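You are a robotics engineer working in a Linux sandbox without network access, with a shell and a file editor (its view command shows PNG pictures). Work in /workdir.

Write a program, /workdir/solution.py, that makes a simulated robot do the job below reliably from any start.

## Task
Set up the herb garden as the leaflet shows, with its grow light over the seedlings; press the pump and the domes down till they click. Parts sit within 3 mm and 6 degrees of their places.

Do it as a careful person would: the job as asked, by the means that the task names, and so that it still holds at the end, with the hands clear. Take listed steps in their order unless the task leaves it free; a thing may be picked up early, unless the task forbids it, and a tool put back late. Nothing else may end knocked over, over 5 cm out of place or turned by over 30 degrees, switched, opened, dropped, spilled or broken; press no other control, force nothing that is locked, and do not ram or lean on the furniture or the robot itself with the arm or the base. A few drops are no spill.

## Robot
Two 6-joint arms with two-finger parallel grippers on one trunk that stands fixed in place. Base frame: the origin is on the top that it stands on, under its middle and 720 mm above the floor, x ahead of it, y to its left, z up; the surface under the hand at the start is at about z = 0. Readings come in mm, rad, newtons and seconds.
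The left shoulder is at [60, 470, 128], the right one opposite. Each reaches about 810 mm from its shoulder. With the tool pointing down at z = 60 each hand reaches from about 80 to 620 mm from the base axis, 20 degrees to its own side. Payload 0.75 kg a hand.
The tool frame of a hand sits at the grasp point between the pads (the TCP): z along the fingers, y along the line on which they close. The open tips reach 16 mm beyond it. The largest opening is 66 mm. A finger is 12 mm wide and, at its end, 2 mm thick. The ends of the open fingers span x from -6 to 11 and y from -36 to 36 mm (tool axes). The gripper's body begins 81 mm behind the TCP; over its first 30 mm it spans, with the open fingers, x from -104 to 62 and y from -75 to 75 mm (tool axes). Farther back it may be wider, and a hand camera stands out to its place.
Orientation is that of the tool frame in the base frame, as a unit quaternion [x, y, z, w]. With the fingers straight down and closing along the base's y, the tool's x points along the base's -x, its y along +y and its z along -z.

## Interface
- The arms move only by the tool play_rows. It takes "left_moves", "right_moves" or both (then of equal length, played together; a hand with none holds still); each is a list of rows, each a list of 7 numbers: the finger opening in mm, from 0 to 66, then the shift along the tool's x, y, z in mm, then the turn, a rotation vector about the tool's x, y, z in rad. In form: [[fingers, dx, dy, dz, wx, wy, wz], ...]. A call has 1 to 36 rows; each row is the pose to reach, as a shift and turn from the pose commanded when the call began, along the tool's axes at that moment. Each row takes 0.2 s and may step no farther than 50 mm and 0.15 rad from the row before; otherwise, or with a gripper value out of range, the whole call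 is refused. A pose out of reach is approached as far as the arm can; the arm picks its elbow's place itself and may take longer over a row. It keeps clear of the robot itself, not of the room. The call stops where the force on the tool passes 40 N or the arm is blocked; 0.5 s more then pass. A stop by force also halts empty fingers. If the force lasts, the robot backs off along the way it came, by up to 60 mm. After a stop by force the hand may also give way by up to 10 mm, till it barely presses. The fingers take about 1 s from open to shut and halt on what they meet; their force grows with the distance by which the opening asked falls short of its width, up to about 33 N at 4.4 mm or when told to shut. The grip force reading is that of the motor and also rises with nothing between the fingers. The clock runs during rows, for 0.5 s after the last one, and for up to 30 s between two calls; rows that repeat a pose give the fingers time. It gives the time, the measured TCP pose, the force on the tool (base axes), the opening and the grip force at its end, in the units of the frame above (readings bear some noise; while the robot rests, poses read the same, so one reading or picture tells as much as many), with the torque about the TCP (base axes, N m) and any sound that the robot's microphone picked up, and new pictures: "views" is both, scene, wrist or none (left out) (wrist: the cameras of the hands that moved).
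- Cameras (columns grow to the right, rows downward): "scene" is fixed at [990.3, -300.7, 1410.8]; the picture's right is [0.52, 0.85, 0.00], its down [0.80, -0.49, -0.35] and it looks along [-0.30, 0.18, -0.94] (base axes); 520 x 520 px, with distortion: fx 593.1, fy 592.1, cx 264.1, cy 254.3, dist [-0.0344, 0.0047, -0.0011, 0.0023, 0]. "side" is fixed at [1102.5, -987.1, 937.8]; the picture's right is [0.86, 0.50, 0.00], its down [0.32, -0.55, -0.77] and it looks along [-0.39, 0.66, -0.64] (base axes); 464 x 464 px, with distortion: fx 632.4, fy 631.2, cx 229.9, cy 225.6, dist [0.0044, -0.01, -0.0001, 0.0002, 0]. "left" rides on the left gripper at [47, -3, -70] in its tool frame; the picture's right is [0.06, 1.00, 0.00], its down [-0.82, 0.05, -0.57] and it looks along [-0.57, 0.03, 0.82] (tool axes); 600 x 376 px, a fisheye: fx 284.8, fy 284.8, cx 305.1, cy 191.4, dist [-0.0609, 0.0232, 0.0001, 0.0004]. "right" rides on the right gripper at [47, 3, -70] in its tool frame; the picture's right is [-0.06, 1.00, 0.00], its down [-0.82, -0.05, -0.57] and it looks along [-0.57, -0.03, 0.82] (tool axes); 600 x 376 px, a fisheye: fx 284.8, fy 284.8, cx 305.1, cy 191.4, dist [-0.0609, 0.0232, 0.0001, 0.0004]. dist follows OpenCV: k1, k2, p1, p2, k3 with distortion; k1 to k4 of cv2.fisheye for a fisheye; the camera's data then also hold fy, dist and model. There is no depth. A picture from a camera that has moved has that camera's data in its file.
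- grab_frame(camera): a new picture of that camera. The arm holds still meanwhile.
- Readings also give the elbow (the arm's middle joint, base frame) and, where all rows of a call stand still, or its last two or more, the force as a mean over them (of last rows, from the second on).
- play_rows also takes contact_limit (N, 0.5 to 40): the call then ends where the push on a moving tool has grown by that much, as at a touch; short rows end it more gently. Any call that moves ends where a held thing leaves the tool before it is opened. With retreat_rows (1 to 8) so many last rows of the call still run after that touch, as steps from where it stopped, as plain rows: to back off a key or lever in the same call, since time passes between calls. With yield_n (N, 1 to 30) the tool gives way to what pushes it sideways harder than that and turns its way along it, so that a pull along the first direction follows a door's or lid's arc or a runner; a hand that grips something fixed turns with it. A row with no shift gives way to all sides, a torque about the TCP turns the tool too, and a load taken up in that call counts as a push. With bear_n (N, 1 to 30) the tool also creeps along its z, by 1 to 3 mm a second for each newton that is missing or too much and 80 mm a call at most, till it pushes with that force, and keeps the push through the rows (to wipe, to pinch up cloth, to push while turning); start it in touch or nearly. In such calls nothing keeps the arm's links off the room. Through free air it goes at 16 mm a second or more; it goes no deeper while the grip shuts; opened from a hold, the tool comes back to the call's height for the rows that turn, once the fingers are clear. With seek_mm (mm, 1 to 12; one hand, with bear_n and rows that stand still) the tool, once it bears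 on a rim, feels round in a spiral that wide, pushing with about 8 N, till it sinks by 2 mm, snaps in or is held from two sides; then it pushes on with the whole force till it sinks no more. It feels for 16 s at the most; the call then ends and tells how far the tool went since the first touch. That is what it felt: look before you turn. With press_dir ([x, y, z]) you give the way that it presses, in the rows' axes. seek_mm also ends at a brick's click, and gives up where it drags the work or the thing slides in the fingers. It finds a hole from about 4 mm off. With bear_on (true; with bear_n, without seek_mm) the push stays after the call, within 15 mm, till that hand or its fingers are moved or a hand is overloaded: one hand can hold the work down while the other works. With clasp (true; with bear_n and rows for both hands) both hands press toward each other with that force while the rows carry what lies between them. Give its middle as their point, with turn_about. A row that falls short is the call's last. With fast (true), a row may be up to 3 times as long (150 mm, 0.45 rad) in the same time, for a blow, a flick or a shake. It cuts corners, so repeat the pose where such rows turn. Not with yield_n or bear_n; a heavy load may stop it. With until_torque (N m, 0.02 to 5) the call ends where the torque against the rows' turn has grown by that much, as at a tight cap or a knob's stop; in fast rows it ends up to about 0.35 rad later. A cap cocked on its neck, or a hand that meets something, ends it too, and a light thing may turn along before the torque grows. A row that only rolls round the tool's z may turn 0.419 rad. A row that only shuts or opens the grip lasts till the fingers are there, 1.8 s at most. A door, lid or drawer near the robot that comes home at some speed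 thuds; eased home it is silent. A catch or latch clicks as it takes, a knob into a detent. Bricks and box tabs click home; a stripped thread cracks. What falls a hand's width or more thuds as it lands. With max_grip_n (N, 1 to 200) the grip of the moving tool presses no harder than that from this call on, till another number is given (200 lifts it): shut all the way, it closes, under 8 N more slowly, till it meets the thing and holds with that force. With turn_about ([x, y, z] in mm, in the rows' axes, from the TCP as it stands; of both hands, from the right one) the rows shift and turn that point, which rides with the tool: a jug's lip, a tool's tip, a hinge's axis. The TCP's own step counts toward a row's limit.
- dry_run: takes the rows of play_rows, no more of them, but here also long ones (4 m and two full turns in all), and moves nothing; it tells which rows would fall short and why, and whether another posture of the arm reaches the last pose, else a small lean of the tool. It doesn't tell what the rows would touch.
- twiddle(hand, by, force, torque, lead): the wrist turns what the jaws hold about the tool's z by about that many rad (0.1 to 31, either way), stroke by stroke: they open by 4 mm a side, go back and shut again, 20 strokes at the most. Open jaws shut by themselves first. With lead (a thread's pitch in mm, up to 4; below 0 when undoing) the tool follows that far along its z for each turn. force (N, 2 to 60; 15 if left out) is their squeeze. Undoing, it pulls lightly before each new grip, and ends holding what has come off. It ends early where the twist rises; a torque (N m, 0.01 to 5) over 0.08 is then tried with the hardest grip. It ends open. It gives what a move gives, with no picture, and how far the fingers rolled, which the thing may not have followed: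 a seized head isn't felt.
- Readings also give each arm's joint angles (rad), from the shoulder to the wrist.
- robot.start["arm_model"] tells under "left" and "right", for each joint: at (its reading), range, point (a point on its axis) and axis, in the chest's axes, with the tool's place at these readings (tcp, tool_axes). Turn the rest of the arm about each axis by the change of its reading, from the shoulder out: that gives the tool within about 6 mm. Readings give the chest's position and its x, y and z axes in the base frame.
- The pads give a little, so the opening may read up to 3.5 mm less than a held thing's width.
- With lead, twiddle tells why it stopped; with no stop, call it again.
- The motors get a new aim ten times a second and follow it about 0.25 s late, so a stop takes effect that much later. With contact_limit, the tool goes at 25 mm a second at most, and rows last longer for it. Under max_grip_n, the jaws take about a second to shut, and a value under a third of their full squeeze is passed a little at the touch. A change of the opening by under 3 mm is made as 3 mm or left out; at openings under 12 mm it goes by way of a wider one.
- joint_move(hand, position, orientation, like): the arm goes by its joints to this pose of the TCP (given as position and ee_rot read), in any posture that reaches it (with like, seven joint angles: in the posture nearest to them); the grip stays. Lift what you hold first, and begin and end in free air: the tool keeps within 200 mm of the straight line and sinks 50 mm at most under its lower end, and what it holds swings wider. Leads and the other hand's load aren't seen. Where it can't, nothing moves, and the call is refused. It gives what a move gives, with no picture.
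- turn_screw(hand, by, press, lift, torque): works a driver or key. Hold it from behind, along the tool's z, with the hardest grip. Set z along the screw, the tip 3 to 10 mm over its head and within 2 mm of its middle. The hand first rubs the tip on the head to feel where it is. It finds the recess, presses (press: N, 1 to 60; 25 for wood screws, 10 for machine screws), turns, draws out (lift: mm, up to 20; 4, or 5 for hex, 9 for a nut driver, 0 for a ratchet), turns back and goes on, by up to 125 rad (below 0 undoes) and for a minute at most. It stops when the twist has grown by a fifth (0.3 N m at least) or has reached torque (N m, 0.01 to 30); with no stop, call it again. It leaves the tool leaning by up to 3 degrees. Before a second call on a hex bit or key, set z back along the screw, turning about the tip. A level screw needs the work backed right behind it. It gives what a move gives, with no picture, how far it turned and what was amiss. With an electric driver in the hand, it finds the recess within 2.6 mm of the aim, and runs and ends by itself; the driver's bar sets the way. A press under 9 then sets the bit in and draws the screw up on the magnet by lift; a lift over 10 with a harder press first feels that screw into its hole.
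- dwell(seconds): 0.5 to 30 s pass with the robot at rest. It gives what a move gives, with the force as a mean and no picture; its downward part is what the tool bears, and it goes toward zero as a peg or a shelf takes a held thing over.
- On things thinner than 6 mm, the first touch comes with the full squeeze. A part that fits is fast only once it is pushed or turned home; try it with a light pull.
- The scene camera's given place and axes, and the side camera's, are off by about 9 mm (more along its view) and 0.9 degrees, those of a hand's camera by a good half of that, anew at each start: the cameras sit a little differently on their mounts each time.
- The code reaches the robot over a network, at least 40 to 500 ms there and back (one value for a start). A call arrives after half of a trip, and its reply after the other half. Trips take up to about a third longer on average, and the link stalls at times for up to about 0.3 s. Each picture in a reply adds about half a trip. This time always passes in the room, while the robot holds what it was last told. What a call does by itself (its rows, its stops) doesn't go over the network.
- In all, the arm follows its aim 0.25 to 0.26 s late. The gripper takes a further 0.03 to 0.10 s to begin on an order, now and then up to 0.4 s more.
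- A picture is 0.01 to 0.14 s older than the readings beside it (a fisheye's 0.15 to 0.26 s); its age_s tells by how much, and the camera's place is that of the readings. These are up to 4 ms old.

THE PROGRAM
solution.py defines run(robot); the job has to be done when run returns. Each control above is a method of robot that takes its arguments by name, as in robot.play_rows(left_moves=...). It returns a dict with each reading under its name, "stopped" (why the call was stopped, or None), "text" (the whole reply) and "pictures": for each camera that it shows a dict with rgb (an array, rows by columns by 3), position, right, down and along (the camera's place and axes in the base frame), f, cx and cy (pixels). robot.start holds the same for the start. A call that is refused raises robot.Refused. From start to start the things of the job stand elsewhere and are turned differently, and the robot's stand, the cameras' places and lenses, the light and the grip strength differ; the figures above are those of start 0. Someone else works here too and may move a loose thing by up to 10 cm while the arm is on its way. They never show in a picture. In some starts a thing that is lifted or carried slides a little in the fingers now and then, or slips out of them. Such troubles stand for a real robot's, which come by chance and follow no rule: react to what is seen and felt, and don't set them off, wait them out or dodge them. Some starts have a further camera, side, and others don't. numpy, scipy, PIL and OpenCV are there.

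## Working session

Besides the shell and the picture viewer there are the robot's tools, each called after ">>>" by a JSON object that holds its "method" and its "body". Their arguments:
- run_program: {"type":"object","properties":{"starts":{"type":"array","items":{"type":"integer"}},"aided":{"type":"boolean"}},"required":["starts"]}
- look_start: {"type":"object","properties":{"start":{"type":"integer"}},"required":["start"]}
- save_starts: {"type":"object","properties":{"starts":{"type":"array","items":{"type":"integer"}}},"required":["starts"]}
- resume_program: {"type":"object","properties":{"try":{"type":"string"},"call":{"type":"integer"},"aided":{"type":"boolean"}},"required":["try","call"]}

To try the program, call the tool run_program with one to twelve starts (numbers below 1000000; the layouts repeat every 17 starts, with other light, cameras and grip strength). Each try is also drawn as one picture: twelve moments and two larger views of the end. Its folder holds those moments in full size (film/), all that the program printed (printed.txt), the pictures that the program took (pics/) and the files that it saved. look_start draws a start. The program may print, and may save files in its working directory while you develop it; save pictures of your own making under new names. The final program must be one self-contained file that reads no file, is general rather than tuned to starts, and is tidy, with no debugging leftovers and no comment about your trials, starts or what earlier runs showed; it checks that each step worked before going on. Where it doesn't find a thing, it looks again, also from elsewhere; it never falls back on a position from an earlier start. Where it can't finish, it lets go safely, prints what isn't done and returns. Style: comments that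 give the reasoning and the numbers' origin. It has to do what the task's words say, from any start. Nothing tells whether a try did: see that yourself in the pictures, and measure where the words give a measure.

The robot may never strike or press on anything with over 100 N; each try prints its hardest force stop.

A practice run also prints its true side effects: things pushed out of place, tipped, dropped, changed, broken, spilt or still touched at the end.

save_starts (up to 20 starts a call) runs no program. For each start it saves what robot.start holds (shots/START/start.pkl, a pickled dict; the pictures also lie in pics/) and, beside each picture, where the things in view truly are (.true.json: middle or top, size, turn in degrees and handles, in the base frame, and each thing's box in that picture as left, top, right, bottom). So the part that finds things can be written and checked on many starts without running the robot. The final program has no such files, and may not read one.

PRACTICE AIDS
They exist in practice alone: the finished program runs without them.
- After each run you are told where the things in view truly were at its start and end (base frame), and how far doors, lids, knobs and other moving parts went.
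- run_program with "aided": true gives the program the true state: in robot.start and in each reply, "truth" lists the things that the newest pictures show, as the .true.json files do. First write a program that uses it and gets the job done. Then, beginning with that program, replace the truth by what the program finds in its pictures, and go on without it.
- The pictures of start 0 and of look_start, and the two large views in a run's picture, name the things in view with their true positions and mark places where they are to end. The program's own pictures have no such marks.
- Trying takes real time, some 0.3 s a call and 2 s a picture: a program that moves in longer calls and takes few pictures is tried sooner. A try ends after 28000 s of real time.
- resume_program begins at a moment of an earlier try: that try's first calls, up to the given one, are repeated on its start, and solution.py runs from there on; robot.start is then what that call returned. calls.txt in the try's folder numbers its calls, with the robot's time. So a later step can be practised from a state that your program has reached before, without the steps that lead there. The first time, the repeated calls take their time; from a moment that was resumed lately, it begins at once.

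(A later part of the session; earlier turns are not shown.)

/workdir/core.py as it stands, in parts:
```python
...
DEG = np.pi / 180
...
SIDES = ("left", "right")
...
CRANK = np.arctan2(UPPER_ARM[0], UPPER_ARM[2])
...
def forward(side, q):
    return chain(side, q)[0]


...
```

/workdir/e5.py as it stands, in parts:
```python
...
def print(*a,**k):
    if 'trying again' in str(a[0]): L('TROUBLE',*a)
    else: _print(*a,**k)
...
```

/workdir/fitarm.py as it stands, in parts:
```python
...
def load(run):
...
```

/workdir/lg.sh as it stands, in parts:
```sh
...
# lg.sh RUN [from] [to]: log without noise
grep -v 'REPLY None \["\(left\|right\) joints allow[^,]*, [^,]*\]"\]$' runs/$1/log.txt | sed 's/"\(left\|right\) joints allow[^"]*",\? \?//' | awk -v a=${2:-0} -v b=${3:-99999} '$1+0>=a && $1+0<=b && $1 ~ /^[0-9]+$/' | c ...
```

>>> {"method": "run_program", "body": {"starts": [1005,1006,1009,1011,1015,1019], "aided": false}}

```text
start 1005: the program ran to its end; ended at 1478 s after 768 calls; force stops 0; side effects: none; picture: runs/017_start1005/film.png
truly, at the start (base frame, mm): herb garden tank middle [501.0, -32.0, 43.0], turned 86.0 degrees; level float middle [614.0, -308.0, 61.0], turned 82.0 degrees; garden deck middle [413.0, -390.0, 25.0], turned -91.0 degrees; net pot middle [529.0, -376.0, 36.0], turned -6.0 degrees; basil seedling middle [584.0, 276.0, 46.0], turned 85.0 degrees; net pot middle [543.0, -283.0, 36.0], turned -111.0 degrees; basil seedling middle [611.0, 217.0, 38.0], turned 42.0 degrees; net pot middle [617.0, -527.0, 23.0], turned -178.0 degrees; basil seedling middle [616.0, 433.0, 38.0], turned -110.0 degrees; grow light middle [445.0, 281.0, 17.0], turned 83.0 degrees; water pump middle [523.0, -202.0, 20.0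], turned -7.0 degrees; seedling dome middle [446.0, 233.0, 39.0], turned 83.0 degrees; seedling dome middle [409.0, 312.0, 39.0], turned 83.0 degrees; seedling dome middle [463.0, 380.0, 39.0], turned 83.0 degrees; herb garden leaflet middle [195.0, -126.0, 133.0], turned 80.0 degrees; seedling board middle [456.0, 280.0, 4.0], turned 83.0 degrees
truly, at the end (base frame, mm): herb garden tank middle [501.0, -32.0, 43.0], turned 86.0 degrees; level float middle [542.0, 83.0, 59.0], turned 124.0 degrees; garden deck middle [501.0, -18.0, 87.0], turned 86.0 degrees; net pot middle [496.0, -85.0, 68.0], turned 35.0 degrees; basil seedling middle [500.0, -16.0, 82.0], turned -18.0 degrees; net pot middle [500.0, -17.0, 68.0], turned 169.0 degrees; basil seedling middle [496.0, -86.0, 82.0], turned -39.0 degrees; net pot middle [504.0, 51.0, 68.0], turned -60.0 degrees; basil seedling middle [505.0, 51.0, 82.0], turned -159.0 degrees; grow light middle [499.0, -46.0, 135.0], turned 86.0 degrees; water pump middle [502.0, -18.0, 22.0], turned -94.0 degrees; seedling dome middle [496.0, -85.0, 114.0], turned -30.0 degrees; seedling dome middle [500.0, -17.0, 114.0], turned -133.0 degrees; seedling dome middle [504.0, 51.0, 114.0], turned -89.0 degrees; deck board middle [500.0, -343.0, 8.0], turned 82.0 degrees; seedling board middle [456.0, 280.0, 4.0], turned 83.0 degrees
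DONE []
['floa 148', 'pump 217', 'deck 110', 'pot 68', 'pot 68', 'pot 63', 'seed 82', 'seed 62', 'seed 64', 'dome 86', 'dome 80', 'dome 95', 'ligh 178']

start 1006: the program ran to its end; ended at 1596 s after 889 calls; force stops 0; side effects: none; picture: runs/017_start1006/film.png
truly, at the start (base frame, mm): herb garden tank middle [486.0, 102.0, 43.0], turned 98.0 degrees; level float middle [596.0, -182.0, 61.0], turned 87.0 degrees; garden deck middle [411.0, -224.0, 26.0], turned 87.0 degrees; net pot middle [605.0, -360.0, 36.0], turned -49.0 degrees; basil seedling middle [645.0, 325.0, 19.0], turned -90.0 degrees; net pot middle [517.0, -304.0, 36.0], turned 41.0 degrees; basil seedling middle [546.0, 429.0, 46.0], turned 88.0 degrees; net pot middle [586.0, -127.0, 36.0], turned -172.0 degrees; basil seedling middle [599.0, 393.0, 46.0], turned 180.0 degrees; grow light middle [460.0, 409.0, 17.0], turned 88.0 degrees; water pump middle [507.0, -177.0, 24.0], turned 111.0 degrees; seedling dome middle [464.0, 362.0, 39.0], turned 88.0 degrees; seedling dome middle [422.0, 437.0, 39.0], turned 88.0 degrees; seedling dome middle [469.0, 510.0, 39.0], turned 88.0 degrees; seedling board middle [471.0, 409.0, 4.0], turned 88.0 degrees
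truly, at the end (base frame, mm): herb garden tank middle [487.0, 102.0, 43.0], turned 98.0 degrees; level float middle [503.0, 222.0, 59.0], turned -155.0 degrees; garden deck middle [485.0, 117.0, 87.0], turned 98.0 degrees; net pot middle [495.0, 50.0, 68.0], turned 104.0 degrees; basil seedling middle [495.0, 49.0, 82.0], turned -73.0 degrees; net pot middle [486.0, 115.0, 68.0], turned 154.0 degrees; basil seedling middle [476.0, 185.0, 82.0], turned 158.0 degrees; net pot middle [475.0, 185.0, 68.0], turned -138.0 degrees; basil seedling middle [487.0, 116.0, 82.0], turned 139.0 degrees; grow light middle [489.0, 88.0, 135.0], turned 98.0 degrees; water pump middle [485.0, 116.0, 22.0], turned 98.0 degrees; seedling dome middle [495.0, 50.0, 114.0], turned 50.0 degrees; seedling dome middle [486.0, 115.0, 114.0], turned 66.0 degrees; seedling dome middle [475.0, 185.0, 114.0], turned -67.0 degrees; seedling board middle [471.0, 409.0, 4.0], turned 88.0 degrees; deck board middle [485.0, -228.0, 8.0], turned 87.0 degrees
DONE []
['floa 135', 'pump 116', 'deck 159', 'pot 118', 'pot 75', 'pot 65', 'seed 74', 'seed 64', 'seed 63', 'dome 78', 'dome 82', 'dome 76', 'ligh 348']

start 1009: the program ran to its end; ended at 2029 s after 1003 calls; force stops 0; side effects: none; picture: runs/017_start1009/film.png
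truly, at the start (base frame, mm): herb garden tank middle [497.0, -10.0, 43.0], turned 78.0 degrees; level float middle [586.0, -313.0, 61.0], turned 98.0 degrees; garden deck middle [411.0, -388.0, 26.0], turned 98.0 degrees; net pot middle [586.0, -174.0, 23.0], turned -138.0 degrees; basil seedling middle [608.0, 256.0, 46.0], turned 123.0 degrees; net pot middle [521.0, -372.0, 36.0], turned 98.0 degrees; basil seedling middle [652.0, 306.0, 19.0], turned 94.0 degrees; net pot middle [509.0, -285.0, 36.0], turned 98.0 degrees; basil seedling middle [632.0, 430.0, 38.0], turned 94.0 degrees; grow light middle [463.0, 296.0, 17.0], turned 87.0 degrees; water pump middle [625.0, -378.0, 24.0], turned 135.0 degrees; seedling dome middle [466.0, 248.0, 39.0], turned 87.0 degrees; seedling dome middle [426.0, 324.0, 39.0], turned 87.0 degrees; seedling dome middle [475.0, 396.0, 39.0], turned 87.0 degrees; herb garden leaflet middle [183.0, -113.0, 133.0], turned 97.0 degrees; seedling board middle [474.0, 295.0, 4.0], turned 87.0 degrees
truly, at the end (base frame, mm): herb garden tank middle [460.0, -5.0, 43.0], turned 79.0 degrees; level float middle [515.0, 104.0, 59.0], turned -96.0 degrees; garden deck middle [463.0, 9.0, 87.0], turned 80.0 degrees; net pot middle [476.0, 74.0, 68.0], turned 29.0 degrees; basil seedling middle [452.0, -56.0, 82.0], turned 11.0 degrees; net pot middle [452.0, -57.0, 68.0], turned 57.0 degrees; basil seedling middle [462.0, 8.0, 82.0], turned 31.0 degrees; net pot middle [463.0, 9.0, 68.0], turned 98.0 degrees; basil seedling middle [477.0, 75.0, 82.0], turned 58.0 degrees; grow light middle [458.0, -19.0, 135.0], turned 79.0 degrees; water pump middle [463.0, 9.0, 22.0], turned -101.0 degrees; seedling dome middle [452.0, -57.0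, 114.0], turned 151.0 degrees; seedling dome middle [463.0, 9.0, 114.0], turned -106.0 degrees; seedling dome middle [476.0, 74.0, 114.0], turned -91.0 degrees; deck board middle [486.0, -377.0, 8.0], turned 98.0 degrees; seedling board middle [474.0, 295.0, 4.0], turned 87.0 degrees
DONE []
['floa 157', 'pump 198', 'deck 160', 'pot 201', 'pot 140', 'pot 94', 'seed 116', 'seed 141', 'seed 70', 'dome 104', 'dome 115', 'dome 145', 'ligh 222']

start 1011: the program ran to its end; ended at 1780 s after 828 calls; force stops 0; side effects: none; picture: runs/017_start1011/film.png
truly, at the start (base frame, mm): herb garden tank middle [469.0, 93.0, 43.0], turned 94.0 degrees; level float middle [573.0, -192.0, 61.0], turned 89.0 degrees; garden deck middle [330.0, -286.0, 23.0], turned -75.0 degrees; net pot middle [570.0, -429.0, 23.0], turned 4.0 degrees; basil seedling middle [646.0, 249.0, 19.0], turned 61.0 degrees; net pot middle [492.0, -216.0, 36.0], turned -91.0 degrees; basil seedling middle [660.0, 435.0, 19.0], turned 91.0 degrees; net pot middle [553.0, -54.0, 23.0], turned 39.0 degrees; basil seedling middle [652.0, 355.0, 19.0], turned -105.0 degrees; grow light middle [464.0, 389.0, 17.0], turned 90.0 degrees; water pump middle [490.0, -302.0, 24.0], turned -57.0 degrees; seedling dome middle [470.0, 342.0, 39.0], turned 90.0 degrees; seedling dome middle [425.0, 416.0, 39.0], turned 90.0 degrees; seedling dome middle [470.0, 490.0, 39.0], turned 90.0 degrees; herb garden leaflet middle [169.0, 108.0, 133.0], turned 92.0 degrees; seedling board middle [475.0, 390.0, 4.0], turned 90.0 degrees
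truly, at the end (base frame, mm): herb garden tank middle [468.0, 93.0, 43.0], turned 94.0 degrees; level float middle [494.0, 212.0, 59.0], turned -112.0 degrees; garden deck middle [468.0, 108.0, 87.0], turned 94.0 degrees; net pot middle [469.0, 109.0, 68.0], turned 166.0 degrees; basil seedling middle [475.0, 41.0, 82.0], turned 103.0 degrees; net pot middle [474.0, 41.0, 68.0], turned -154.0 degrees; basil seedling middle [464.0, 176.0, 82.0], turned -51.0 degrees; net pot middle [464.0, 176.0, 68.0], turned -82.0 degrees; basil seedling middle [470.0, 107.0, 82.0], turned -168.0 degrees; grow light middle [469.0, 79.0, 135.0], turned 94.0 degrees; water pump middle [467.0, 107.0, 22.0], turned 94.0 degrees; seedling dome middle [474.0, 41.0, 114.0], turned 51.0 degrees; seedling dome middle [469.0, 109.0, 114.0], turned 62.0 degrees; seedling dome middle [464.0, 176.0, 114.0], turned -70.0 degrees; seedling board middle [475.0, 390.0, 4.0], turned 90.0 degrees; deck board middle [464.0, -240.0, 8.0], turned 89.0 degrees
DONE []
['floa 162', 'pump 146', 'deck 254', 'pot 147', 'pot 92', 'pot 53', 'seed 129', 'seed 88', 'seed 76', 'dome 80', 'dome 79', 'dome 87', 'ligh 225']

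start 1015: the program ran to its end; ended at 1468 s after 827 calls; force stops 0; side effects: none; picture: runs/017_start1015/film.png
truly, at the start (base frame, mm): herb garden tank middle [464.0, -20.0, 43.0], turned 93.0 degrees; level float middle [583.0, -312.0, 61.0], turned 91.0 degrees; garden deck middle [365.0, -469.0, 21.0], turned 94.0 degrees; net pot middle [372.0, -268.0, 36.0], turned 15.0 degrees; basil seedling middle [599.0, 151.0, 46.0], turned -105.0 degrees; net pot middle [464.0, -263.0, 36.0], turned 171.0 degrees; basil seedling middle [659.0, 357.0, 19.0], turned 83.0 degrees; net pot middle [559.0, -233.0, 36.0], turned 110.0 degrees; basil seedling middle [557.0, 368.0, 46.0], turned 85.0 degrees; grow light middle [462.0, 282.0, 17.0], turned 85.0 degrees; water pump middle [596.0, -478.0, 24.0], turned 78.0 degrees; seedling dome middle [464.0, 235.0, 39.0], turned 85.0 degrees; seedling dome middle [426.0, 312.0, 39.0], turned 85.0 degrees; seedling dome middle [624.0, 252.0, 36.0], turned -62.0 degrees; herb garden leaflet middle [174.0, -105.0, 133.0], turned 91.0 degrees; seedling board middle [473.0, 282.0, 4.0], turned 85.0 degrees
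truly, at the end (base frame, mm): herb garden tank middle [463.0, -21.0, 43.0], turned 93.0 degrees; level float middle [489.0, 97.0, 59.0], turned -176.0 degrees; garden deck middle [461.0, -7.0, 87.0], turned 93.0 degrees; net pot middle [464.0, -74.0, 68.0], turned 34.0 degrees; basil seedling middle [460.0, -9.0, 82.0], turned -137.0 degrees; net pot middle [461.0, -8.0, 68.0], turned -146.0 degrees; basil seedling middle [464.0, -73.0, 82.0], turned -154.0 degrees; net pot middle [457.0, 61.0, 68.0], turned 94.0 degrees; basil seedling middle [457.0, 60.0, 82.0], turned 60.0 degrees; grow light middle [464.0, -36.0, 135.0], turned 93.0 degrees; water pump middle [462.0, -7.0, 22.0], turned -87.0 degrees; seedling dome middle [464.0, -74.0, 114.0], turned 149.0 degrees; seedling dome middle [457.0, 61.0, 114.0], turned 68.0 degrees; seedling dome middle [461.0, -8.0, 114.0], turned -104.0 degrees; deck board middle [476.0, -363.0, 8.0], turned 91.0 degrees; seedling board middle [473.0, 282.0, 4.0], turned 84.0 degrees
DONE []
['floa 135', 'pump 113', 'deck 196', 'pot 76', 'pot 60', 'pot 62', 'seed 121', 'seed 79', 'seed 65', 'dome 85', 'dome 84', 'dome 68', 'ligh 173']

start 1019: the program ran to its end; ended at 1263 s after 685 calls; force stops 0; side effects: none; picture: runs/017_start1019/film.png
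truly, at the start (base frame, mm): herb garden tank middle [501.0, 31.0, 43.0], turned -98.0 degrees; level float middle [605.0, -234.0, 61.0], turned 86.0 degrees; garden deck middle [419.0, -273.0, 26.0], turned 86.0 degrees; net pot middle [529.0, -202.0, 36.0], turned 151.0 degrees; basil seedling middle [620.0, 418.0, 38.0], turned -114.0 degrees; net pot middle [530.0, -280.0, 36.0], turned 86.0 degrees; basil seedling middle [649.0, 492.0, 19.0], turned -64.0 degrees; net pot middle [618.0, -308.0, 36.0], turned 178.0 degrees; basil seedling middle [629.0, 263.0, 38.0], turned -156.0 degrees; grow light middle [445.0, 384.0, 17.0], turned 83.0 degrees; water pump middle [617.0, -383.0, 24.0], turned 75.0 degrees; seedling dome middle [445.0, 336.0, 39.0], turned 83.0 degrees; seedling dome middle [410.0, 415.0, 39.0], turned 83.0 degrees; seedling dome middle [463.0, 483.0, 39.0], turned 83.0 degrees; seedling board middle [456.0, 383.0, 4.0], turned 83.0 degrees; herb garden leaflet middle [161.0, -22.0, 133.0], turned 90.0 degrees
truly, at the end (base frame, mm): herb garden tank middle [501.0, 31.0, 43.0], turned -98.0 degrees; level float middle [452.0, -81.0, 59.0], turned 139.0 degrees; garden deck middle [499.0, 16.0, 87.0], turned -98.0 degrees; net pot middle [509.0, 84.0, 68.0], turned 99.0 degrees; basil seedling middle [510.0, 83.0, 82.0], turned -155.0 degrees; net pot middle [498.0, 17.0, 68.0], turned 15.0 degrees; basil seedling middle [489.0, -51.0, 82.0], turned 52.0 degrees; net pot middle [489.0, -51.0, 68.0], turned -144.0 degrees; basil seedling middle [497.0, 16.0, 82.0], turned -175.0 degrees; grow light middle [502.0, 45.0, 135.0], turned -98.0 degrees; water pump middle [499.0, 17.0, 22.0], turned 82.0 degrees; seedling dome middle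 [489.0, -51.0, 114.0], turned 159.0 degrees; seedling dome middle [498.0, 17.0, 114.0], turned 121.0 degrees; seedling dome middle [509.0, 84.0, 114.0], turned 137.0 degrees; seedling board middle [456.0, 383.0, 4.0], turned 83.0 degrees; deck board middle [494.0, -278.0, 8.0], turned 86.0 degrees
DONE []
['floa 84', 'pump 81', 'deck 129', 'pot 65', 'pot 59', 'pot 69', 'seed 127', 'seed 77', 'seed 56', 'dome 72', 'dome 88', 'dome 75', 'ligh 136']
```

```bash
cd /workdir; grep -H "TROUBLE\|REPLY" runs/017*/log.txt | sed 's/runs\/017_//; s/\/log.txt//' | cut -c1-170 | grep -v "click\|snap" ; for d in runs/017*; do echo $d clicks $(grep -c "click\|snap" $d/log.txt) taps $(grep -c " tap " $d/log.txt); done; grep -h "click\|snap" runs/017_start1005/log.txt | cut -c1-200
```

```text
start1009: 162  363 TROUBLE no way to take a pump; trying again
start1009: 337  714 TROUBLE something is in the hand's way; trying again
start1009: 349  739 TROUBLE something is in the hand's way; trying again
start1009: 544 1144 TROUBLE something is in the hand's way; trying again
start1009: 609 1278     REPLY stopped in row 4 (left hand): the held thing left the tool; the commanded pose is now the measured one ['stopped in row 4 (left hand): the h
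start1009: 609 1278 TROUBLE stopped in row 4 (left hand): the held thing left the tool; the commanded pose is now the measured one; trying again
start1009: 839 1688 TROUBLE the dome can't go in as it is held; trying again
start1011: 359  797 TROUBLE the pot lies otherwise than it seemed; trying again
runs/017_start1005 clicks 4 taps 10
runs/017_start1006 clicks 4 taps 13
runs/017_start1009 clicks 4 taps 15
runs/017_start1011 clicks 4 taps 9
runs/017_start1015 clicks 4 taps 13
runs/017_start1019 clicks 4 taps 8
 245  499       REPLY None ['heard: snap']
 567 1104       REPLY None ['heard: snap']
 610 1185       REPLY None ['heard: snap']
 672 1280       REPLY None ['heard: snap']
```

View /workdir/runs/017_start1009/film.png

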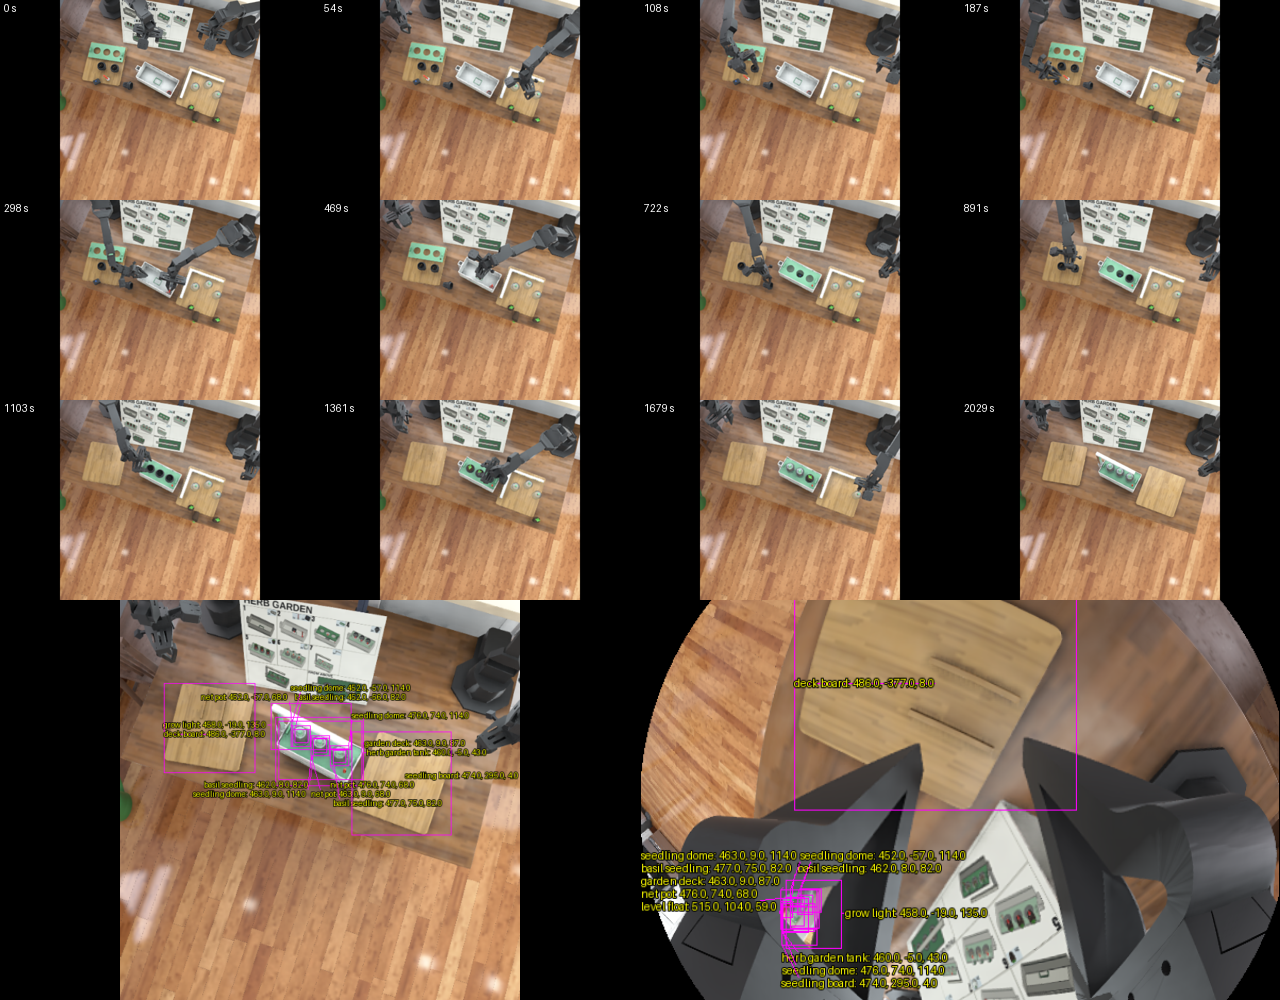

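```bash
cd /workdir && awk '$1>=155 && $1<=190' runs/017_start1009/log.txt | cut -c1-200; echo ...; awk '$1>=318 && $1<=365' runs/017_start1009/log.txt | cut -c1-200;  echo ...; awk '$1>=525 && $1<=560' runs/017_start1009/log.txt | cut -c1-200
```

```text
 155  350  tap [ 8.1  3.8 -0.9]
 162  363  fit#21 [160, 162] tank 0.85[1.  0.7] d[-3.3  1.  -1.9] r[-0.  -0.   0.1]
 162  363 TROUBLE no way to take a pump; trying again
 162  363 =plan [R [[ 0.8 -0.  26.3] ?] [[329.3 -31.   -0.9] None]]
 162  363 lift R pump[ 631.2 -377.2   22.1] [[ 0.8 -0.  26.3] ?]
 168  385   fit#22 [166, 168] pump 0.93[1. 1.] d[-0.3 -0.1  0.3] r[ 0.1 -0.3 -0.2]
 171  393   fit#23 [166, 168, 171] pump 0.95[1. 1. 1.] d[ 0.2 -0.1 -0.1] r[-0.1  0.  -0. ]
 178  404  =grip opening 28.9 lean 22 camup -0.4 at [-1.  0. 16.]
 180  406  fit#24 [180] pump 0.76[0.9] d[0.3 0.  0.5] r[-0.6 -0.2  0.1]
 180  406 set_down R [329.3 -31.   -0.9]
 183  415  fit#25 [183] pump 0.87[1.] d[-0.   0.2 -0.3] r[-0.5 -0.2  0. ]
 188  423  =lower False [ 1.7  2.8 14.5]
...
 323  677 fit#79 [321, 323] tank 0.91[1. 1.] d[ 0.3 -0.8  0.4] r[ 0.1 -0.1 -0.2] | deck 0.88[0.9 0.9] d[ 1.4 -0.2  0.3] r[ 0.1 -0.1 -0.1]
 323  677 =sits True off [ 0.9 -1.  -0.1] tilt [-0.1  0.   0.1] 
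 323  677 ######## step 4 pot cpu 36
 323  677 =plan [R [[-9.7  2.6 39. ] ?] [[350.4 -53.2  17.8] None]]
 323  677 lift R pot[ 592.1 -174.3   22.5] [[-9.7  2.6 39. ] ?]
 328  695   fit#80 [326, 328] pot 0.88[1.  0.8] d[-0.3 -0.2  0.7] r[-0.2  2.   0.4]
 331  704   fit#81 [326, 328, 331] pot 0.89[0.9 0.9 0.9] d[-0.   0.1 -0. ] r[0.1 0.7 0.2]
 337  714   !! grip Trouble("something is in the hand's way")
 337  714  !! lift Trouble("something is in the hand's way")
 337  714 TROUBLE something is in the hand's way; trying again
 337  714 recover pot[ 591.8 -174.5   23.2] [68.  0. 40.] False
 337  714 =plan [R [[-9.7  2.6 44. ] ?] [[350.4 -53.2  17.8] None]]
 337  714 lift R pot[ 591.8 -174.5   23.2] [[-9.7  2.6 44. ] ?]
 342  728   fit#82 [340, 342] pot 0.92[0.9 0.9] d[-0.2  0.1 -0.6] r[0.  0.7 0.1]
 344  731   fit#83 [340, 342, 344] pot 0.92[1.  0.9 0.9] d[-0.   0.1 -0.1] r[0.  0.4 0.2]
 349  739   !! grip Trouble("something is in the hand's way")
 349  739  !! lift Trouble("something is in the hand's way")
 349  739 TROUBLE something is in the hand's way; trying again
 349  739 recover pot[ 591.5 -174.2   22.5] [68.  0. 40.] False
 349  739 =plan [R [[-9.7  2.6 39. ] ?] [[350.4 -53.2  17.8] None]]
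 349  739 lift R pot[ 591.5 -174.2   22.5] [[-9.7  2.6 39. ] ?]
 354  752   fit#84 [352, 354] pot 0.91[0.9 1. ] d[ 0.2 -0.  -0.1] r[-0.   0.8 -0. ]
 356  756   fit#85 [352, 354, 356] pot 0.90[0.9 1.  0.9] d[ 0.1 -0.1  0.1] r[ 0.1 -0.9 -0.1]
 361  765  =grip opening 52.9 lean 16 camup 0.2 at [ 0.  0. 42.]
 363  767  fit#86 [363] pot 0.89[0.9] d[ 0.3  0.4 -0.5] r[ 0.3  0.  -0.3]
 363  767 set_down R [350.4 -53.2  17.8]
...
 529 1112 fit#123 [527, 529] tank 0.93[1. 1.] d[-0.6  0.3 -0.6] r[-0.  0.  0.] | pot 0.94[1. 1.] d[ 0.8  1.2 -0.7] r[0.  0.2 0. ]
 529 1112 =sits True off [ 0.4  1.6 -0.1] tilt [-0.1  0.2 -0. ] 
 529 1112 ######## step 7 seedling cpu 65
 529 1112 =plan [L [[-9.9  2.7 49.2] 38.20] [[352.6  58.6  12.9] None]]
 529 1112 lift L seedling[657.7 306.8  17.1] [[-9.9  2.7 49.2] 38.20]
 536 1131   fit#124 [533, 536] seedling 0.86[0.9 0.9] d[ 0.8  0.  -0.7] r[ 0.7 -1.4 -0.4]
 538 1134   fit#125 [533, 536, 538] seedling 0.87[0.9 0.9 0.9] d[-0.4  0.  -0.2] r[ 0.4  0.3 -0.2]
 544 1144   !! grip Trouble("something is in the hand's way")
 544 1144  !! lift Trouble("something is in the hand's way")
 544 1144 TROUBLE something is in the hand's way; trying again
 544 1144 recover seedling[658.1 306.9  16.2] [-68.   0.  43.] False
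 544 1144 =plan None
 544 1144 =plan [L [[-2.9 -2.9 57.5] 38.20] None]
 544 1144 lift L seedling[614.9 256.8  42.9] [[-2.9 -2.9 57.5] 38.20]
 549 1161  fit#126 [547, 549] tank 0.73[0.8 0.9] d[-0.   0.2 -1. ] r[ 0.1 -0.1  0. ]
 554 1173   fit#127 [552, 554] seedling 0.90[0.9 1. ] d[-3.2 -3.5  0.8] r[-0.   0.1  0.1]
 556 1180   fit#128 [552, 554, 556] seedling 0.91[0.9 1.  0.9] d[-0.5  0.  -0.2] r[ 0.   0.1 -0. ]
```

```bash
cd /workdir && awk '$1>=595 && $1<=640' runs/017_start1009/log.txt | cut -c1-200; echo ...; awk '$1>=822 && $1<=872' runs/017_start1009/log.txt | cut -c1-200
```

```text
 599 1260  =grip opening 36.9 lean 17 camup -0.3 at [ 0.  0. 48.]
 601 1262  fit#139 [601] seedling 0.85[0.9] d[-0.1  0.4 -0.8] r[-0.1  0.7  0.5]
 601 1262 set_down L [352.4  59.2  11.5]
 603 1268  fit#140 [603] seedling 0.86[0.9] d[-0.   0.1 -0.2] r[ 0.2 -0.   0.1]
 609 1278     REPLY stopped in row 4 (left hand): the held thing left the tool; the commanded pose is now the measured one ['stopped in row 4 (left hand): the held thing left the tool; the commanded p
 609 1278   !! lower Stopped('stopped in row 4 (left hand): the held thing left the tool; the commanded pose is now the measured one')
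 609 1278  !! set_down Stopped('stopped in row 4 (left hand): the held thing left the tool; the commanded pose is now the measured one')
 609 1278 TROUBLE stopped in row 4 (left hand): the held thing left the tool; the commanded pose is now the measured one; trying again
 609 1278 recover seedling[351.7  96.9   8. ] [ 0.  0. 43.] False
 610 1279 set_down L [352.4  59.2  11.5]
 612 1281  fit#141 [612] seedling 0.85[0.9] d[ 0.1 -1.4  9.1] r[ 1.1 -0.2 -0.4]
 618 1290  =lower False [ 0.6 -1.1 12.8]
 621 1295 recover seedling[353.1  95.1  16.2] [ 0.  0. 43.] False
 621 1295 =plan [L [[-8.1  0.  54.4] 38.20] None]
 621 1295 lift L seedling[353.1  95.1  16.2] [[-8.1  0.  54.4] 38.20]
 626 1303   fit#142 [624, 626] seedling 0.92[1. 1.] d[0.  0.  1.9] r[ 0.6 -0.5  0.2]
 629 1314   fit#143 [624, 626, 629] seedling 0.93[1. 1. 1.] d[0.5 0.1 0.1] r[-0.1 -0.3 -0.3]
 633 1322  =grip opening 36.4 lean 43 camup -0.7 at [ 0.  0. 48.]
 635 1323  fit#144 [635] seedling 0.81[0.9] d[ 0.4 -0.4 -0.6] r[ 0.1  0.  -0. ]
 635 1323 insert L [ 0.  0. 43.]
 638 1337  =watch 1
 639 1337   fit#145 [639] tank 0.88[1.] d[-0.6 -0.  -0.1] r[ 0.1  0.  -0.1] | seedling 0.75[0.9] d[ 0.   0.1 -0.4] r[0. 0. 0.]
 640 1337   fit#146 [640] tank 0.88[1.] d[-0. -0.  0.] r[-0.  0.  0.]
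 640 1337   fit#147 [639, 640] tank 0.92[1. 1.] d[ 0.  -0.  -0.1] r[ 0. -0.  0.] | seedling 0.86[0.9 1. ] d[-0.1 -0.   1.1] r[-0.1  0.4  0. ]
 640 1337  =sight off [-0.6 -0.1 93.3] tilt [-0.1 -0.4 -0.1] w 36.4 slip [-0.8 -0.5  0.2]
...
 824 1658 fit#202 [822, 824] tank 0.93[1. 1.] d[-0.1  0.5 -0.5] r[-0.2 -0.   0. ] | dome 0.71[0.7 0.8] d[-0.4  0.5 -1.2] r[0.6 0.8 0.1]
 824 1658 =sits True off [ 0.2 -0.1 -0.6] tilt [-0.5 -1.   0.1] 
 824 1658 ######## step 12 dome cpu 88
 824 1658 =plan [L [[-0.4  0.  68.3] 13.60] None]
 824 1658 lift L dome[481.4 396.3  35.5] [[-0.4  0.  68.3] 13.60]
 829 1669   fit#203 [827, 829] dome 0.50[0.6 0.5] d[ 0.6  0.3 -0.5] r[-0.1 -0.5  0.1]
 832 1679   fit#204 [827, 829, 832] dome 0.49[0.6 0.5 0.5] d[ 0.   0.1 -0.2] r[ 0.  -0.5 -0.1]
 837 1687  =grip opening 12.2 lean 16 camup -0.3 at [-0.  0. 58.]
 839 1688  fit#205 [839] dome 0.38[0.5] d[ 2.6 -0.3  1.6] r[-0.5 -4.3 -0. ]
 839 1688 insert L [68.  0. 83.]
 839 1688  !! insert Misfit("the dome can't go in as it is held")
 839 1688 TROUBLE the dome can't go in as it is held; trying again
 839 1688 recover dome[482.  396.4  60.2] [68.  0. 83.] True
 840 1690  set_down L
 842 1692   fit#206 [842] dome 0.47[0.5] d[-1.   0.6  0.2] r[0.9 1.6 0. ]
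 848 1701   =lower False [ 1.3  1.  16.3]
 851 1706 =plan [L [[ 6.5  0.  66.2] 13.60] None]
 851 1706 lift L dome[483.8 397.6  37.1] [[ 6.5  0.  66.2] 13.60]
 856 1716   fit#207 [854, 856] dome 0.44[0.5 0.4] d[ 2.4 -0.6 -1.2] r[-0.1  0.  -0.2]
 858 1721   fit#208 [854, 856, 858] dome 0.49[0.5 0.5 0.6] d[-0.1  0.  -0.1] r[-0.6 -1.   0.1]
 864 1731  =grip opening 12.4 lean 22 camup 0.4 at [ 0.  0. 58.]
 866 1732  fit#209 [866] dome 0.51[0.6] d[-0.4  0.  -0.2] r[-0.4 -0.7 -0. ]
 866 1732 insert L [68.  0. 83.]
 868 1743  =watch 1
 869 1743   fit#210 [869] tank 0.90[1.] d[ 0.3  0.4 -0. ] r[0.  0.1 0. ] | dome 0.70[0.8] d[ 1.9 -0.   2.2] r[ 0.1 -4.2  0.1] | pot 0.00[1.] d[-0.4  0.8 -0. ] r[0.  0.1 0. ]
 870 1743   fit#211 [870] tank 0.53[0.8] d[-0.  0. -0.] r[ 0. -0. -0.]
 870 1743   fit#212 [869, 870] tank 0.88[1.  0.8] d[ 0. -0. -0.] r[ 0. -0. -0.] | dome 0.66[0.8 0.7] d[-0.1  0.1  0.2] r[ 0.   0.6 -0. ] | pot 0.79[1. 1.] d[0.2 0.1 0. ] r[ 0.  0. -0.]
 870 1743  =sight off [-3.   1.2 83.6] tilt [0.7 3.5 0.2] w 12.3 slip [3.6 0.3 2.3]
 872 1747   fit#213 [872] tank 0.88[0.9] d[ 0.3 -0.4  0.1] r[-0.  0.  0.] | dome 0.67[0.8] d[ 0.2 -0.1  0.8] r[-0.2 -0.2 -0. ] | pot 0.00[1.] d[ 0.1 -0.5  0.1] r[-0.  0.  0.]
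```

```bash
cd /workdir && cat > /tmp/m1.py <<'E'
import pickle,sys
from core import *
np.set_printoptions(linewidth=200, suppress=True, precision=1)
def moves(d):
    out=[]
    with open(d+'/moves.pkl','rb') as f:
        while True:
            try: out.append(pickle.load(f))
            except EOFError: return out
M=moves(sys.argv[1])
for lo,hi in zip(sys.argv[2::2],sys.argv[3::2]):
  for c,side,held,free,n,r0,c0,goal,r1 in M:
    if int(lo)<=c<=int(hi):
        a,g,b=[forward(side,q)[:3,3] for q in (r0,goal,r1)]
        print(c,side[0],held,free,n,'from',a,'goal',g,'miss',b-g,'joint miss',((r1-goal)/DEG).round(2).tolist())
  print()
E
./py /tmp/m1.py runs/017_start1009 328 362 536 546; grep -n "search" runs/017_start1009/log.txt | head -20
```

```text
330 r None True 30 from [ 587.2 -207.8   70.8] goal [ 580.1 -177.1   69.3] miss [-2.4  0.6  2.2] joint miss [0.11, -0.73, 0.96, 0.19, -0.38, 0.32]
332 r None True 1 from [ 577.7 -176.4   71.5] goal [ 580.7 -177.    69.4] miss [-1.6  0.1 -2.4] joint miss [0.0, 0.01, 0.42, 0.24, -0.08, 0.06]
333 r None True 4 from [ 579.1 -176.9   67.1] goal [ 584.7 -169.3   38.7] miss [ 1.8  1.1 -1.1] joint miss [0.03, 0.26, -0.24, -0.02, -0.45, 0.04]
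334 r None True 1 from [ 586.6 -168.2   37.6] goal [ 585.1 -168.5   35.8] miss [-0.9 -0.6 -2.1] joint miss [-0.0, 0.16, 0.05, -0.04, 0.16, -0.08]
335 r None True 1 from [ 584.3 -169.1   33.7] goal [ 585.1 -168.5   35.8] miss [-0.1 -0.7 -2.7] joint miss [-0.13, 0.18, 0.19, 0.29, -0.16, -0.41]
336 r None True 1 from [ 585.  -169.2   33.1] goal [ 585.1 -168.5   35.8] miss [-1.5 -0.7  0.5] joint miss [0.08, -0.19, 0.21, -0.29, 0.31, 0.41]
337 r None True 1 from [ 583.6 -169.3   36.3] goal [ 585.1 -168.5   35.8] miss [1.4 1.4 6. ] joint miss [0.08, -0.08, -0.95, -0.11, 0.6, 0.07]
339 r None True 8 from [ 587.2 -166.9   41.7] goal [ 559.8 -185.7   78.9] miss [ 2.1  0.9 -8.8] joint miss [-0.08, 1.29, -0.59, 0.25, -0.17, -0.08]
341 r None True 21 from [ 561.9 -184.8   70.1] goal [ 585.  -195.4   72.7] miss [ 1.1 -0.5  7.9] joint miss [-0.03, -0.78, -0.05, -0.17, 0.0, -0.17]
343 r None True 5 from [ 586.1 -195.9   80.7] goal [ 580.7 -172.1   70.1] miss [0.3 0.8 2.3] joint miss [0.05, 0.16, -0.74, -0.02, 0.57, 0.04]
345 r None True 5 from [ 581.  -171.3   72.4] goal [ 584.4 -164.2   39.3] miss [ 1.4 -0.7 -0.4] joint miss [-0.12, 0.14, -0.19, 0.01, -0.1, 0.17]
346 r None True 1 from [ 585.8 -164.9   39. ] goal [ 584.8 -163.5   36.4] miss [-1.5  1.8 -3.2] joint miss [0.22, 0.07, 0.48, 0.02, -0.48, -0.04]
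347 r None True 1 from [ 583.2 -161.6   33.2] goal [ 584.8 -163.5   36.4] miss [-1.4 -0.9 -5.2] joint miss [-0.01, 0.0, 0.95, -0.0, -0.62, 0.04]
348 r None True 1 from [ 583.3 -164.4   31.3] goal [ 584.8 -163.5   36.4] miss [-1.4 -0.8 -2. ] joint miss [-0.01, 0.15, 0.03, 0.0, 0.37, -0.1]
349 r None True 1 from [ 583.3 -164.3   34.5] goal [ 584.8 -163.5   36.4] miss [2.3 1.5 5.4] joint miss [-0.01, 0.17, -1.29, 0.11, 0.62, -0.09]
351 r None True 4 from [ 587.4 -161.7   42.6] goal [ 571.5 -185.4   73.3] miss [ 1.7 -1.  -8.4] joint miss [-0.14, 1.07, -0.39, -0.03, -0.08, -0.36]
353 r None True 18 from [ 573.1 -186.4   64.9] goal [ 559.3 -182.8   77.1] miss [ 1.9 -1.   0.5] joint miss [-0.27, 0.11, -0.26, 0.4, 0.0, -0.45]
355 r None True 13 from [ 561.1 -183.8   77.6] goal [ 582.3 -176.9   69. ] miss [-1.5 -0.5  5.9] joint miss [0.02, -1.23, 1.24, 0.02, -0.54, 0.11]
357 r None True 1 from [ 580.8 -177.3   74.9] goal [ 581.6 -177.    69. ] miss [-0.8 -0.8 -2.3] joint miss [0.01, -0.16, 0.72, -0.14, -0.43, 0.15]
358 r None True 4 from [ 580.8 -177.9   66.6] goal [ 585.1 -169.2   38.2] miss [-0.2  1.3  3. ] joint miss [0.1, -0.38, 0.21, 0.08, -0.22, -0.09]
359 r None True 1 from [ 585.  -167.9   41.2] goal [ 585.5 -168.4   35.3] miss [-0.1 -0.1  2. ] joint miss [0.01, -0.06, -0.29, -0.1, 0.4, 0.1]
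362 r pot True 3 from [ 585.7 -168.3   37.6] goal [ 585.7 -168.4   62.6] miss [-0.7 -0.8 -3.7] joint miss [-0.06, 0.41, -0.12, 0.06, 0.29, -0.18]

537 l None True 8 from [629.9 319.3  81.8] goal [653.9 316.9  63. ] miss [-0.9 -0.9  3.5] joint miss [-0.1, -0.9, 1.12, -0.08, -0.79, 0.22]
539 l None True 1 from [653.  316.   66.5] goal [653.7 316.7  62.9] miss [-1.1  1.  -0.3] joint miss [0.03, -0.06, 0.09, 0.15, 0.29, -0.1]
540 l None True 5 from [652.7 317.6  62.6] goal [661.7 309.6  32.7] miss [1.2 0.7 0.1] joint miss [0.12, 0.66, -1.34, -0.02, 0.99, -0.01]
541 l None True 1 from [662.9 310.3  32.8] goal [662.5 308.9  29.9] miss [-1.2 -1.  -4.1] joint miss [-0.13, 0.06, 0.66, 0.01, -0.55, 0.0]
542 l None True 1 from [661.2 308.   25.7] goal [662.5 308.9  29.9] miss [-0.5 -1.5 -0.8] joint miss [-0.12, 0.02, 0.13, -0.11, -0.14, -0.01]
543 l None True 1 from [662.  307.4  29.1] goal [662.5 308.9  29.9] miss [ 1.9 -0.7  1.9] joint miss [-0.06, 0.09, -0.47, 0.08, -0.09, -0.06]
544 l None True 1 from [664.4 308.2  31.8] goal [662.5 308.9  29.9] miss [-1.5  1.2 -5.8] joint miss [0.03, 0.03, 0.99, 0.11, -0.71, 0.25]
546 l None True 36 from [661.  310.1  24.1] goal [365.6   0.4 106.3] miss [ 0.2 -1.1  8.2] joint miss [-0.03, -0.56, -0.59, -0.27, 0.43, 0.39]

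2:  68  161  search tank [502. -10.  44.] 0.81 up 1.00
3:  68  161  search leaflet [ 212. -110.  136.] 0.95 up 1.00
4:  68  161  search deck [ 417. -387.   26.] 0.92 up 1.00
5:  68  161  search light [470. 296.  14.] 0.84 up 0.01
6:  68  161  search pot [ 515. -285.   34.] 0.86 up 1.00
7:  68  161  search pot [ 527. -372.   34.] 0.90 up 1.00
8:  68  161  search pot [ 592. -174.   23.] 0.89 up 0.23
9:  68  161  search pump [ 631. -377.   22.] 0.93 up 1.00
10:  68  161  search float [ 592. -312.   59.] 0.89 up 1.00
11:  68  161  search dome [432. 325.  35.] 0.57 up 1.00
12:  68  161  search dome [481. 396.  35.] 0.58 up 1.00
13:  68  161  search dome [472. 249.  36.] 0.62 up 1.00
14:  68  161  search seedling [637. 431.  37.] 0.95 up 1.00
15:  68  161  search seedling [615. 257.  43.] 0.93 up 1.00
16:  68  161  search seedling [658. 307.  17.] 0.86 up 0.13
```

```bash
cd /workdir && cat > /tmp/m2.py <<'E'
import pickle,sys,glob
from core import *
np.set_printoptions(linewidth=200, suppress=True, precision=2)
def moves(d):
    out=[]
    with open(d+'/moves.pkl','rb') as f:
        while True:
            try: out.append(pickle.load(f))
            except EOFError: return out
for d in sorted(glob.glob('runs/01[67]_*')):
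    try: M=moves(d)
    except Exception: continue
    for s in SIDES:
        E=[];J=[];B=[]
        for c,side,held,free,n,r0,c0,goal,r1 in M:
            if side==s and free and n<=2:
                E.append((forward(side,r1)-forward(side,goal))[:3,3]); J.append((r1-goal)/DEG); B.append(goal[2]-CRANK)
        if len(E)>5:
            E,J,B=map(np.array,(E,J,B))
            print(d[5:],s[0],len(E),'rms',np.sqrt((E**2).mean(0)),'joints',np.sqrt((J**2).mean(0)),'bend %.2f'%B.mean(), 'z stretched %.1f / bent %.1f'%(np.sqrt((E[B<1.0,2]**2).mean()) if (B<1).any() else 0,np.sqrt((E[B>=1.0,2]**2).mean()) if (B>=1).any() else 0))
E
./py /tmp/m2.py
```

```text
016_start102 l 53 rms [0.84 0.93 3.98] joints [0.11 0.39 0.25 0.17 0.21 0.2 ] bend 0.95 z stretched 4.6 / bent 2.2
016_start102 r 44 rms [0.84 0.61 2.47] joints [0.09 0.25 0.27 0.13 0.19 0.18] bend 1.00 z stretched 2.7 / bent 2.0
016_start105 l 94 rms [0.83 0.76 2.23] joints [0.09 0.26 0.26 0.18 0.23 0.22] bend 1.14 z stretched 2.5 / bent 1.9
016_start105 r 48 rms [0.7  0.85 1.78] joints [0.09 0.2  0.24 0.19 0.2  0.19] bend 1.18 z stretched 2.0 / bent 1.6
016_start108 l 127 rms [0.76 0.7  3.45] joints [0.07 0.35 0.5  0.16 0.33 0.21] bend 0.69 z stretched 3.6 / bent 2.4
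016_start108 r 20 rms [0.83 0.85 2.42] joints [0.09 0.23 0.23 0.2  0.21 0.2 ] bend 1.15 z stretched 1.4 / bent 2.9
016_start110 l 57 rms [0.8  0.67 2.02] joints [0.07 0.19 0.27 0.21 0.24 0.25] bend 1.00 z stretched 2.1 / bent 1.8
016_start110 r 59 rms [0.65 0.65 2.01] joints [0.07 0.2  0.28 0.19 0.21 0.22] bend 0.87 z stretched 2.1 / bent 1.4
016_start113 l 76 rms [0.74 0.75 2.62] joints [0.06 0.22 0.28 0.15 0.29 0.17] bend 0.79 z stretched 3.0 / bent 1.1
016_start113 r 56 rms [0.64 0.6  2.56] joints [0.07 0.22 0.29 0.15 0.24 0.19] bend 0.82 z stretched 2.7 / bent 1.1
016_start116 l 66 rms [0.83 0.86 2.04] joints [0.09 0.24 0.23 0.14 0.21 0.21] bend 0.95 z stretched 2.5 / bent 1.0
016_start116 r 40 rms [0.69 0.75 2.41] joints [0.07 0.23 0.28 0.25 0.18 0.3 ] bend 0.86 z stretched 2.6 / bent 1.6
017_start1005 l 48 rms [0.59 0.71 2.41] joints [0.07 0.19 0.21 0.18 0.23 0.2 ] bend 0.72 z stretched 2.5 / bent 1.2
017_start1005 r 41 rms [0.74 0.7  1.88] joints [0.07 0.19 0.19 0.18 0.19 0.18] bend 0.92 z stretched 2.0 / bent 1.7
017_start1006 l 79 rms [0.71 0.77 2.05] joints [0.08 0.22 0.24 0.13 0.23 0.16] bend 1.05 z stretched 2.2 / bent 1.8
017_start1006 r 38 rms [0.75 0.88 1.99] joints [0.08 0.16 0.26 0.22 0.19 0.23] bend 0.88 z stretched 2.0 / bent 1.8
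017_start1009 l 117 rms [0.91 0.81 3.31] joints [0.08 0.27 0.51 0.15 0.35 0.22] bend 0.80 z stretched 3.5 / bent 2.2
017_start1009 r 47 rms [1.16 0.78 2.38] joints [0.12 0.23 0.4  0.28 0.28 0.34] bend 1.15 z stretched 2.7 / bent 2.0
017_start1011 l 52 rms [0.54 0.75 1.88] joints [0.08 0.22 0.19 0.15 0.17 0.18] bend 1.05 z stretched 2.0 / bent 1.8
017_start1011 r 28 rms [0.74 0.81 2.67] joints [0.08 0.18 0.44 0.17 0.31 0.17] bend 1.00 z stretched 3.3 / bent 1.9
017_start1015 l 76 rms [0.92 0.91 3.3 ] joints [0.09 0.31 0.39 0.16 0.27 0.23] bend 0.86 z stretched 3.7 / bent 1.9
017_start1015 r 43 rms [0.79 0.88 2.31] joints [0.09 0.18 0.36 0.15 0.27 0.17] bend 1.01 z stretched 2.6 / bent 1.7
017_start1019 l 47 rms [0.7  0.6  3.36] joints [0.07 0.31 0.3  0.2  0.27 0.18] bend 0.97 z stretched 3.5 / bent 3.1
017_start1019 r 46 rms [0.53 0.52 3.  ] joints [0.05 0.25 0.33 0.11 0.28 0.15] bend 0.84 z stretched 3.2 / bent 2.3
```

```bash
cd /workdir && cat > /tmp/m3.py <<'E'
import pickle,sys,glob
from core import *
np.set_printoptions(linewidth=200, suppress=True, precision=2)
def moves(d):
    out=[]
    with open(d+'/moves.pkl','rb') as f:
        while True:
            try: out.append(pickle.load(f))
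            except EOFError: return out
allX={j:[] for j in range(6)}
for d in sorted(glob.glob('runs/01[67]_*')):
    M=moves(d)
    rows=[(goal-r0,r1-goal,n) for c,side,held,free,n,r0,c0,goal,r1 in M if free and n<=1]
    D=np.array([r[0] for r in rows])/DEG; E=np.array([r[1] for r in rows])/DEG
    txt=''
    for j in (0,1,2,4):
        A=np.c_[D[:,j],np.ones(len(D))]
        k=np.linalg.lstsq(A,E[:,j],rcond=None)[0]
        txt+=' | j%d k %.2f c %.2f res %.2f of %.2f'%(j,k[0],k[1],(E[:,j]-A@k).std(),np.sqrt((E[:,j]**2).mean()))
    print(d[5:],len(D),txt)
E
./py /tmp/m3.py
```

```text
016_start102 86  | j0 k -0.20 c 0.00 res 0.08 of 0.08 | j1 k -0.40 c 0.02 res 0.22 of 0.29 | j2 k 0.00 c 0.08 res 0.23 of 0.24 | j4 k 0.06 c -0.04 res 0.18 of 0.19
016_start105 128  | j0 k -0.15 c 0.00 res 0.07 of 0.08 | j1 k -0.04 c 0.02 res 0.21 of 0.21 | j2 k 0.06 c 0.06 res 0.22 of 0.23 | j4 k 0.10 c -0.03 res 0.21 of 0.22
016_start108 128  | j0 k -0.23 c 0.00 res 0.07 of 0.07 | j1 k -0.19 c 0.05 res 0.25 of 0.26 | j2 k -0.01 c 0.01 res 0.46 of 0.46 | j4 k 0.09 c 0.00 res 0.31 of 0.32
016_start110 107  | j0 k -0.03 c -0.00 res 0.07 of 0.08 | j1 k -0.10 c 0.06 res 0.17 of 0.19 | j2 k -0.04 c 0.04 res 0.25 of 0.26 | j4 k 0.06 c -0.02 res 0.21 of 0.22
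016_start113 116  | j0 k -0.25 c -0.00 res 0.06 of 0.06 | j1 k -0.27 c 0.01 res 0.17 of 0.20 | j2 k 0.14 c 0.02 res 0.26 of 0.27 | j4 k 0.17 c -0.02 res 0.25 of 0.27
016_start116 96  | j0 k -0.20 c -0.00 res 0.08 of 0.08 | j1 k -0.26 c -0.01 res 0.19 of 0.22 | j2 k -0.01 c 0.04 res 0.24 of 0.24 | j4 k 0.02 c -0.01 res 0.21 of 0.21
017_start1005 77  | j0 k 0.07 c -0.00 res 0.06 of 0.06 | j1 k -0.15 c 0.03 res 0.16 of 0.18 | j2 k 0.10 c 0.04 res 0.17 of 0.19 | j4 k 0.17 c -0.01 res 0.18 of 0.21
017_start1006 104  | j0 k -0.22 c 0.00 res 0.07 of 0.07 | j1 k -0.14 c 0.01 res 0.19 of 0.19 | j2 k -0.01 c 0.04 res 0.24 of 0.25 | j4 k 0.06 c -0.02 res 0.22 of 0.23
017_start1009 143  | j0 k 0.01 c 0.00 res 0.09 of 0.09 | j1 k -0.18 c 0.03 res 0.22 of 0.24 | j2 k 0.06 c 0.04 res 0.43 of 0.43 | j4 k 0.12 c -0.01 res 0.29 of 0.30
017_start1011 70  | j0 k -0.15 c 0.01 res 0.07 of 0.08 | j1 k 0.05 c 0.04 res 0.21 of 0.21 | j2 k 0.05 c 0.02 res 0.31 of 0.31 | j4 k 0.01 c -0.02 res 0.24 of 0.24
017_start1015 109  | j0 k -0.30 c 0.01 res 0.08 of 0.09 | j1 k -0.17 c 0.00 res 0.22 of 0.23 | j2 k 0.00 c 0.03 res 0.36 of 0.36 | j4 k 0.12 c -0.00 res 0.25 of 0.26
017_start1019 79  | j0 k -0.07 c 0.00 res 0.06 of 0.06 | j1 k -0.17 c -0.01 res 0.22 of 0.24 | j2 k 0.03 c 0.03 res 0.32 of 0.32 | j4 k 0.07 c -0.02 res 0.28 of 0.28
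```

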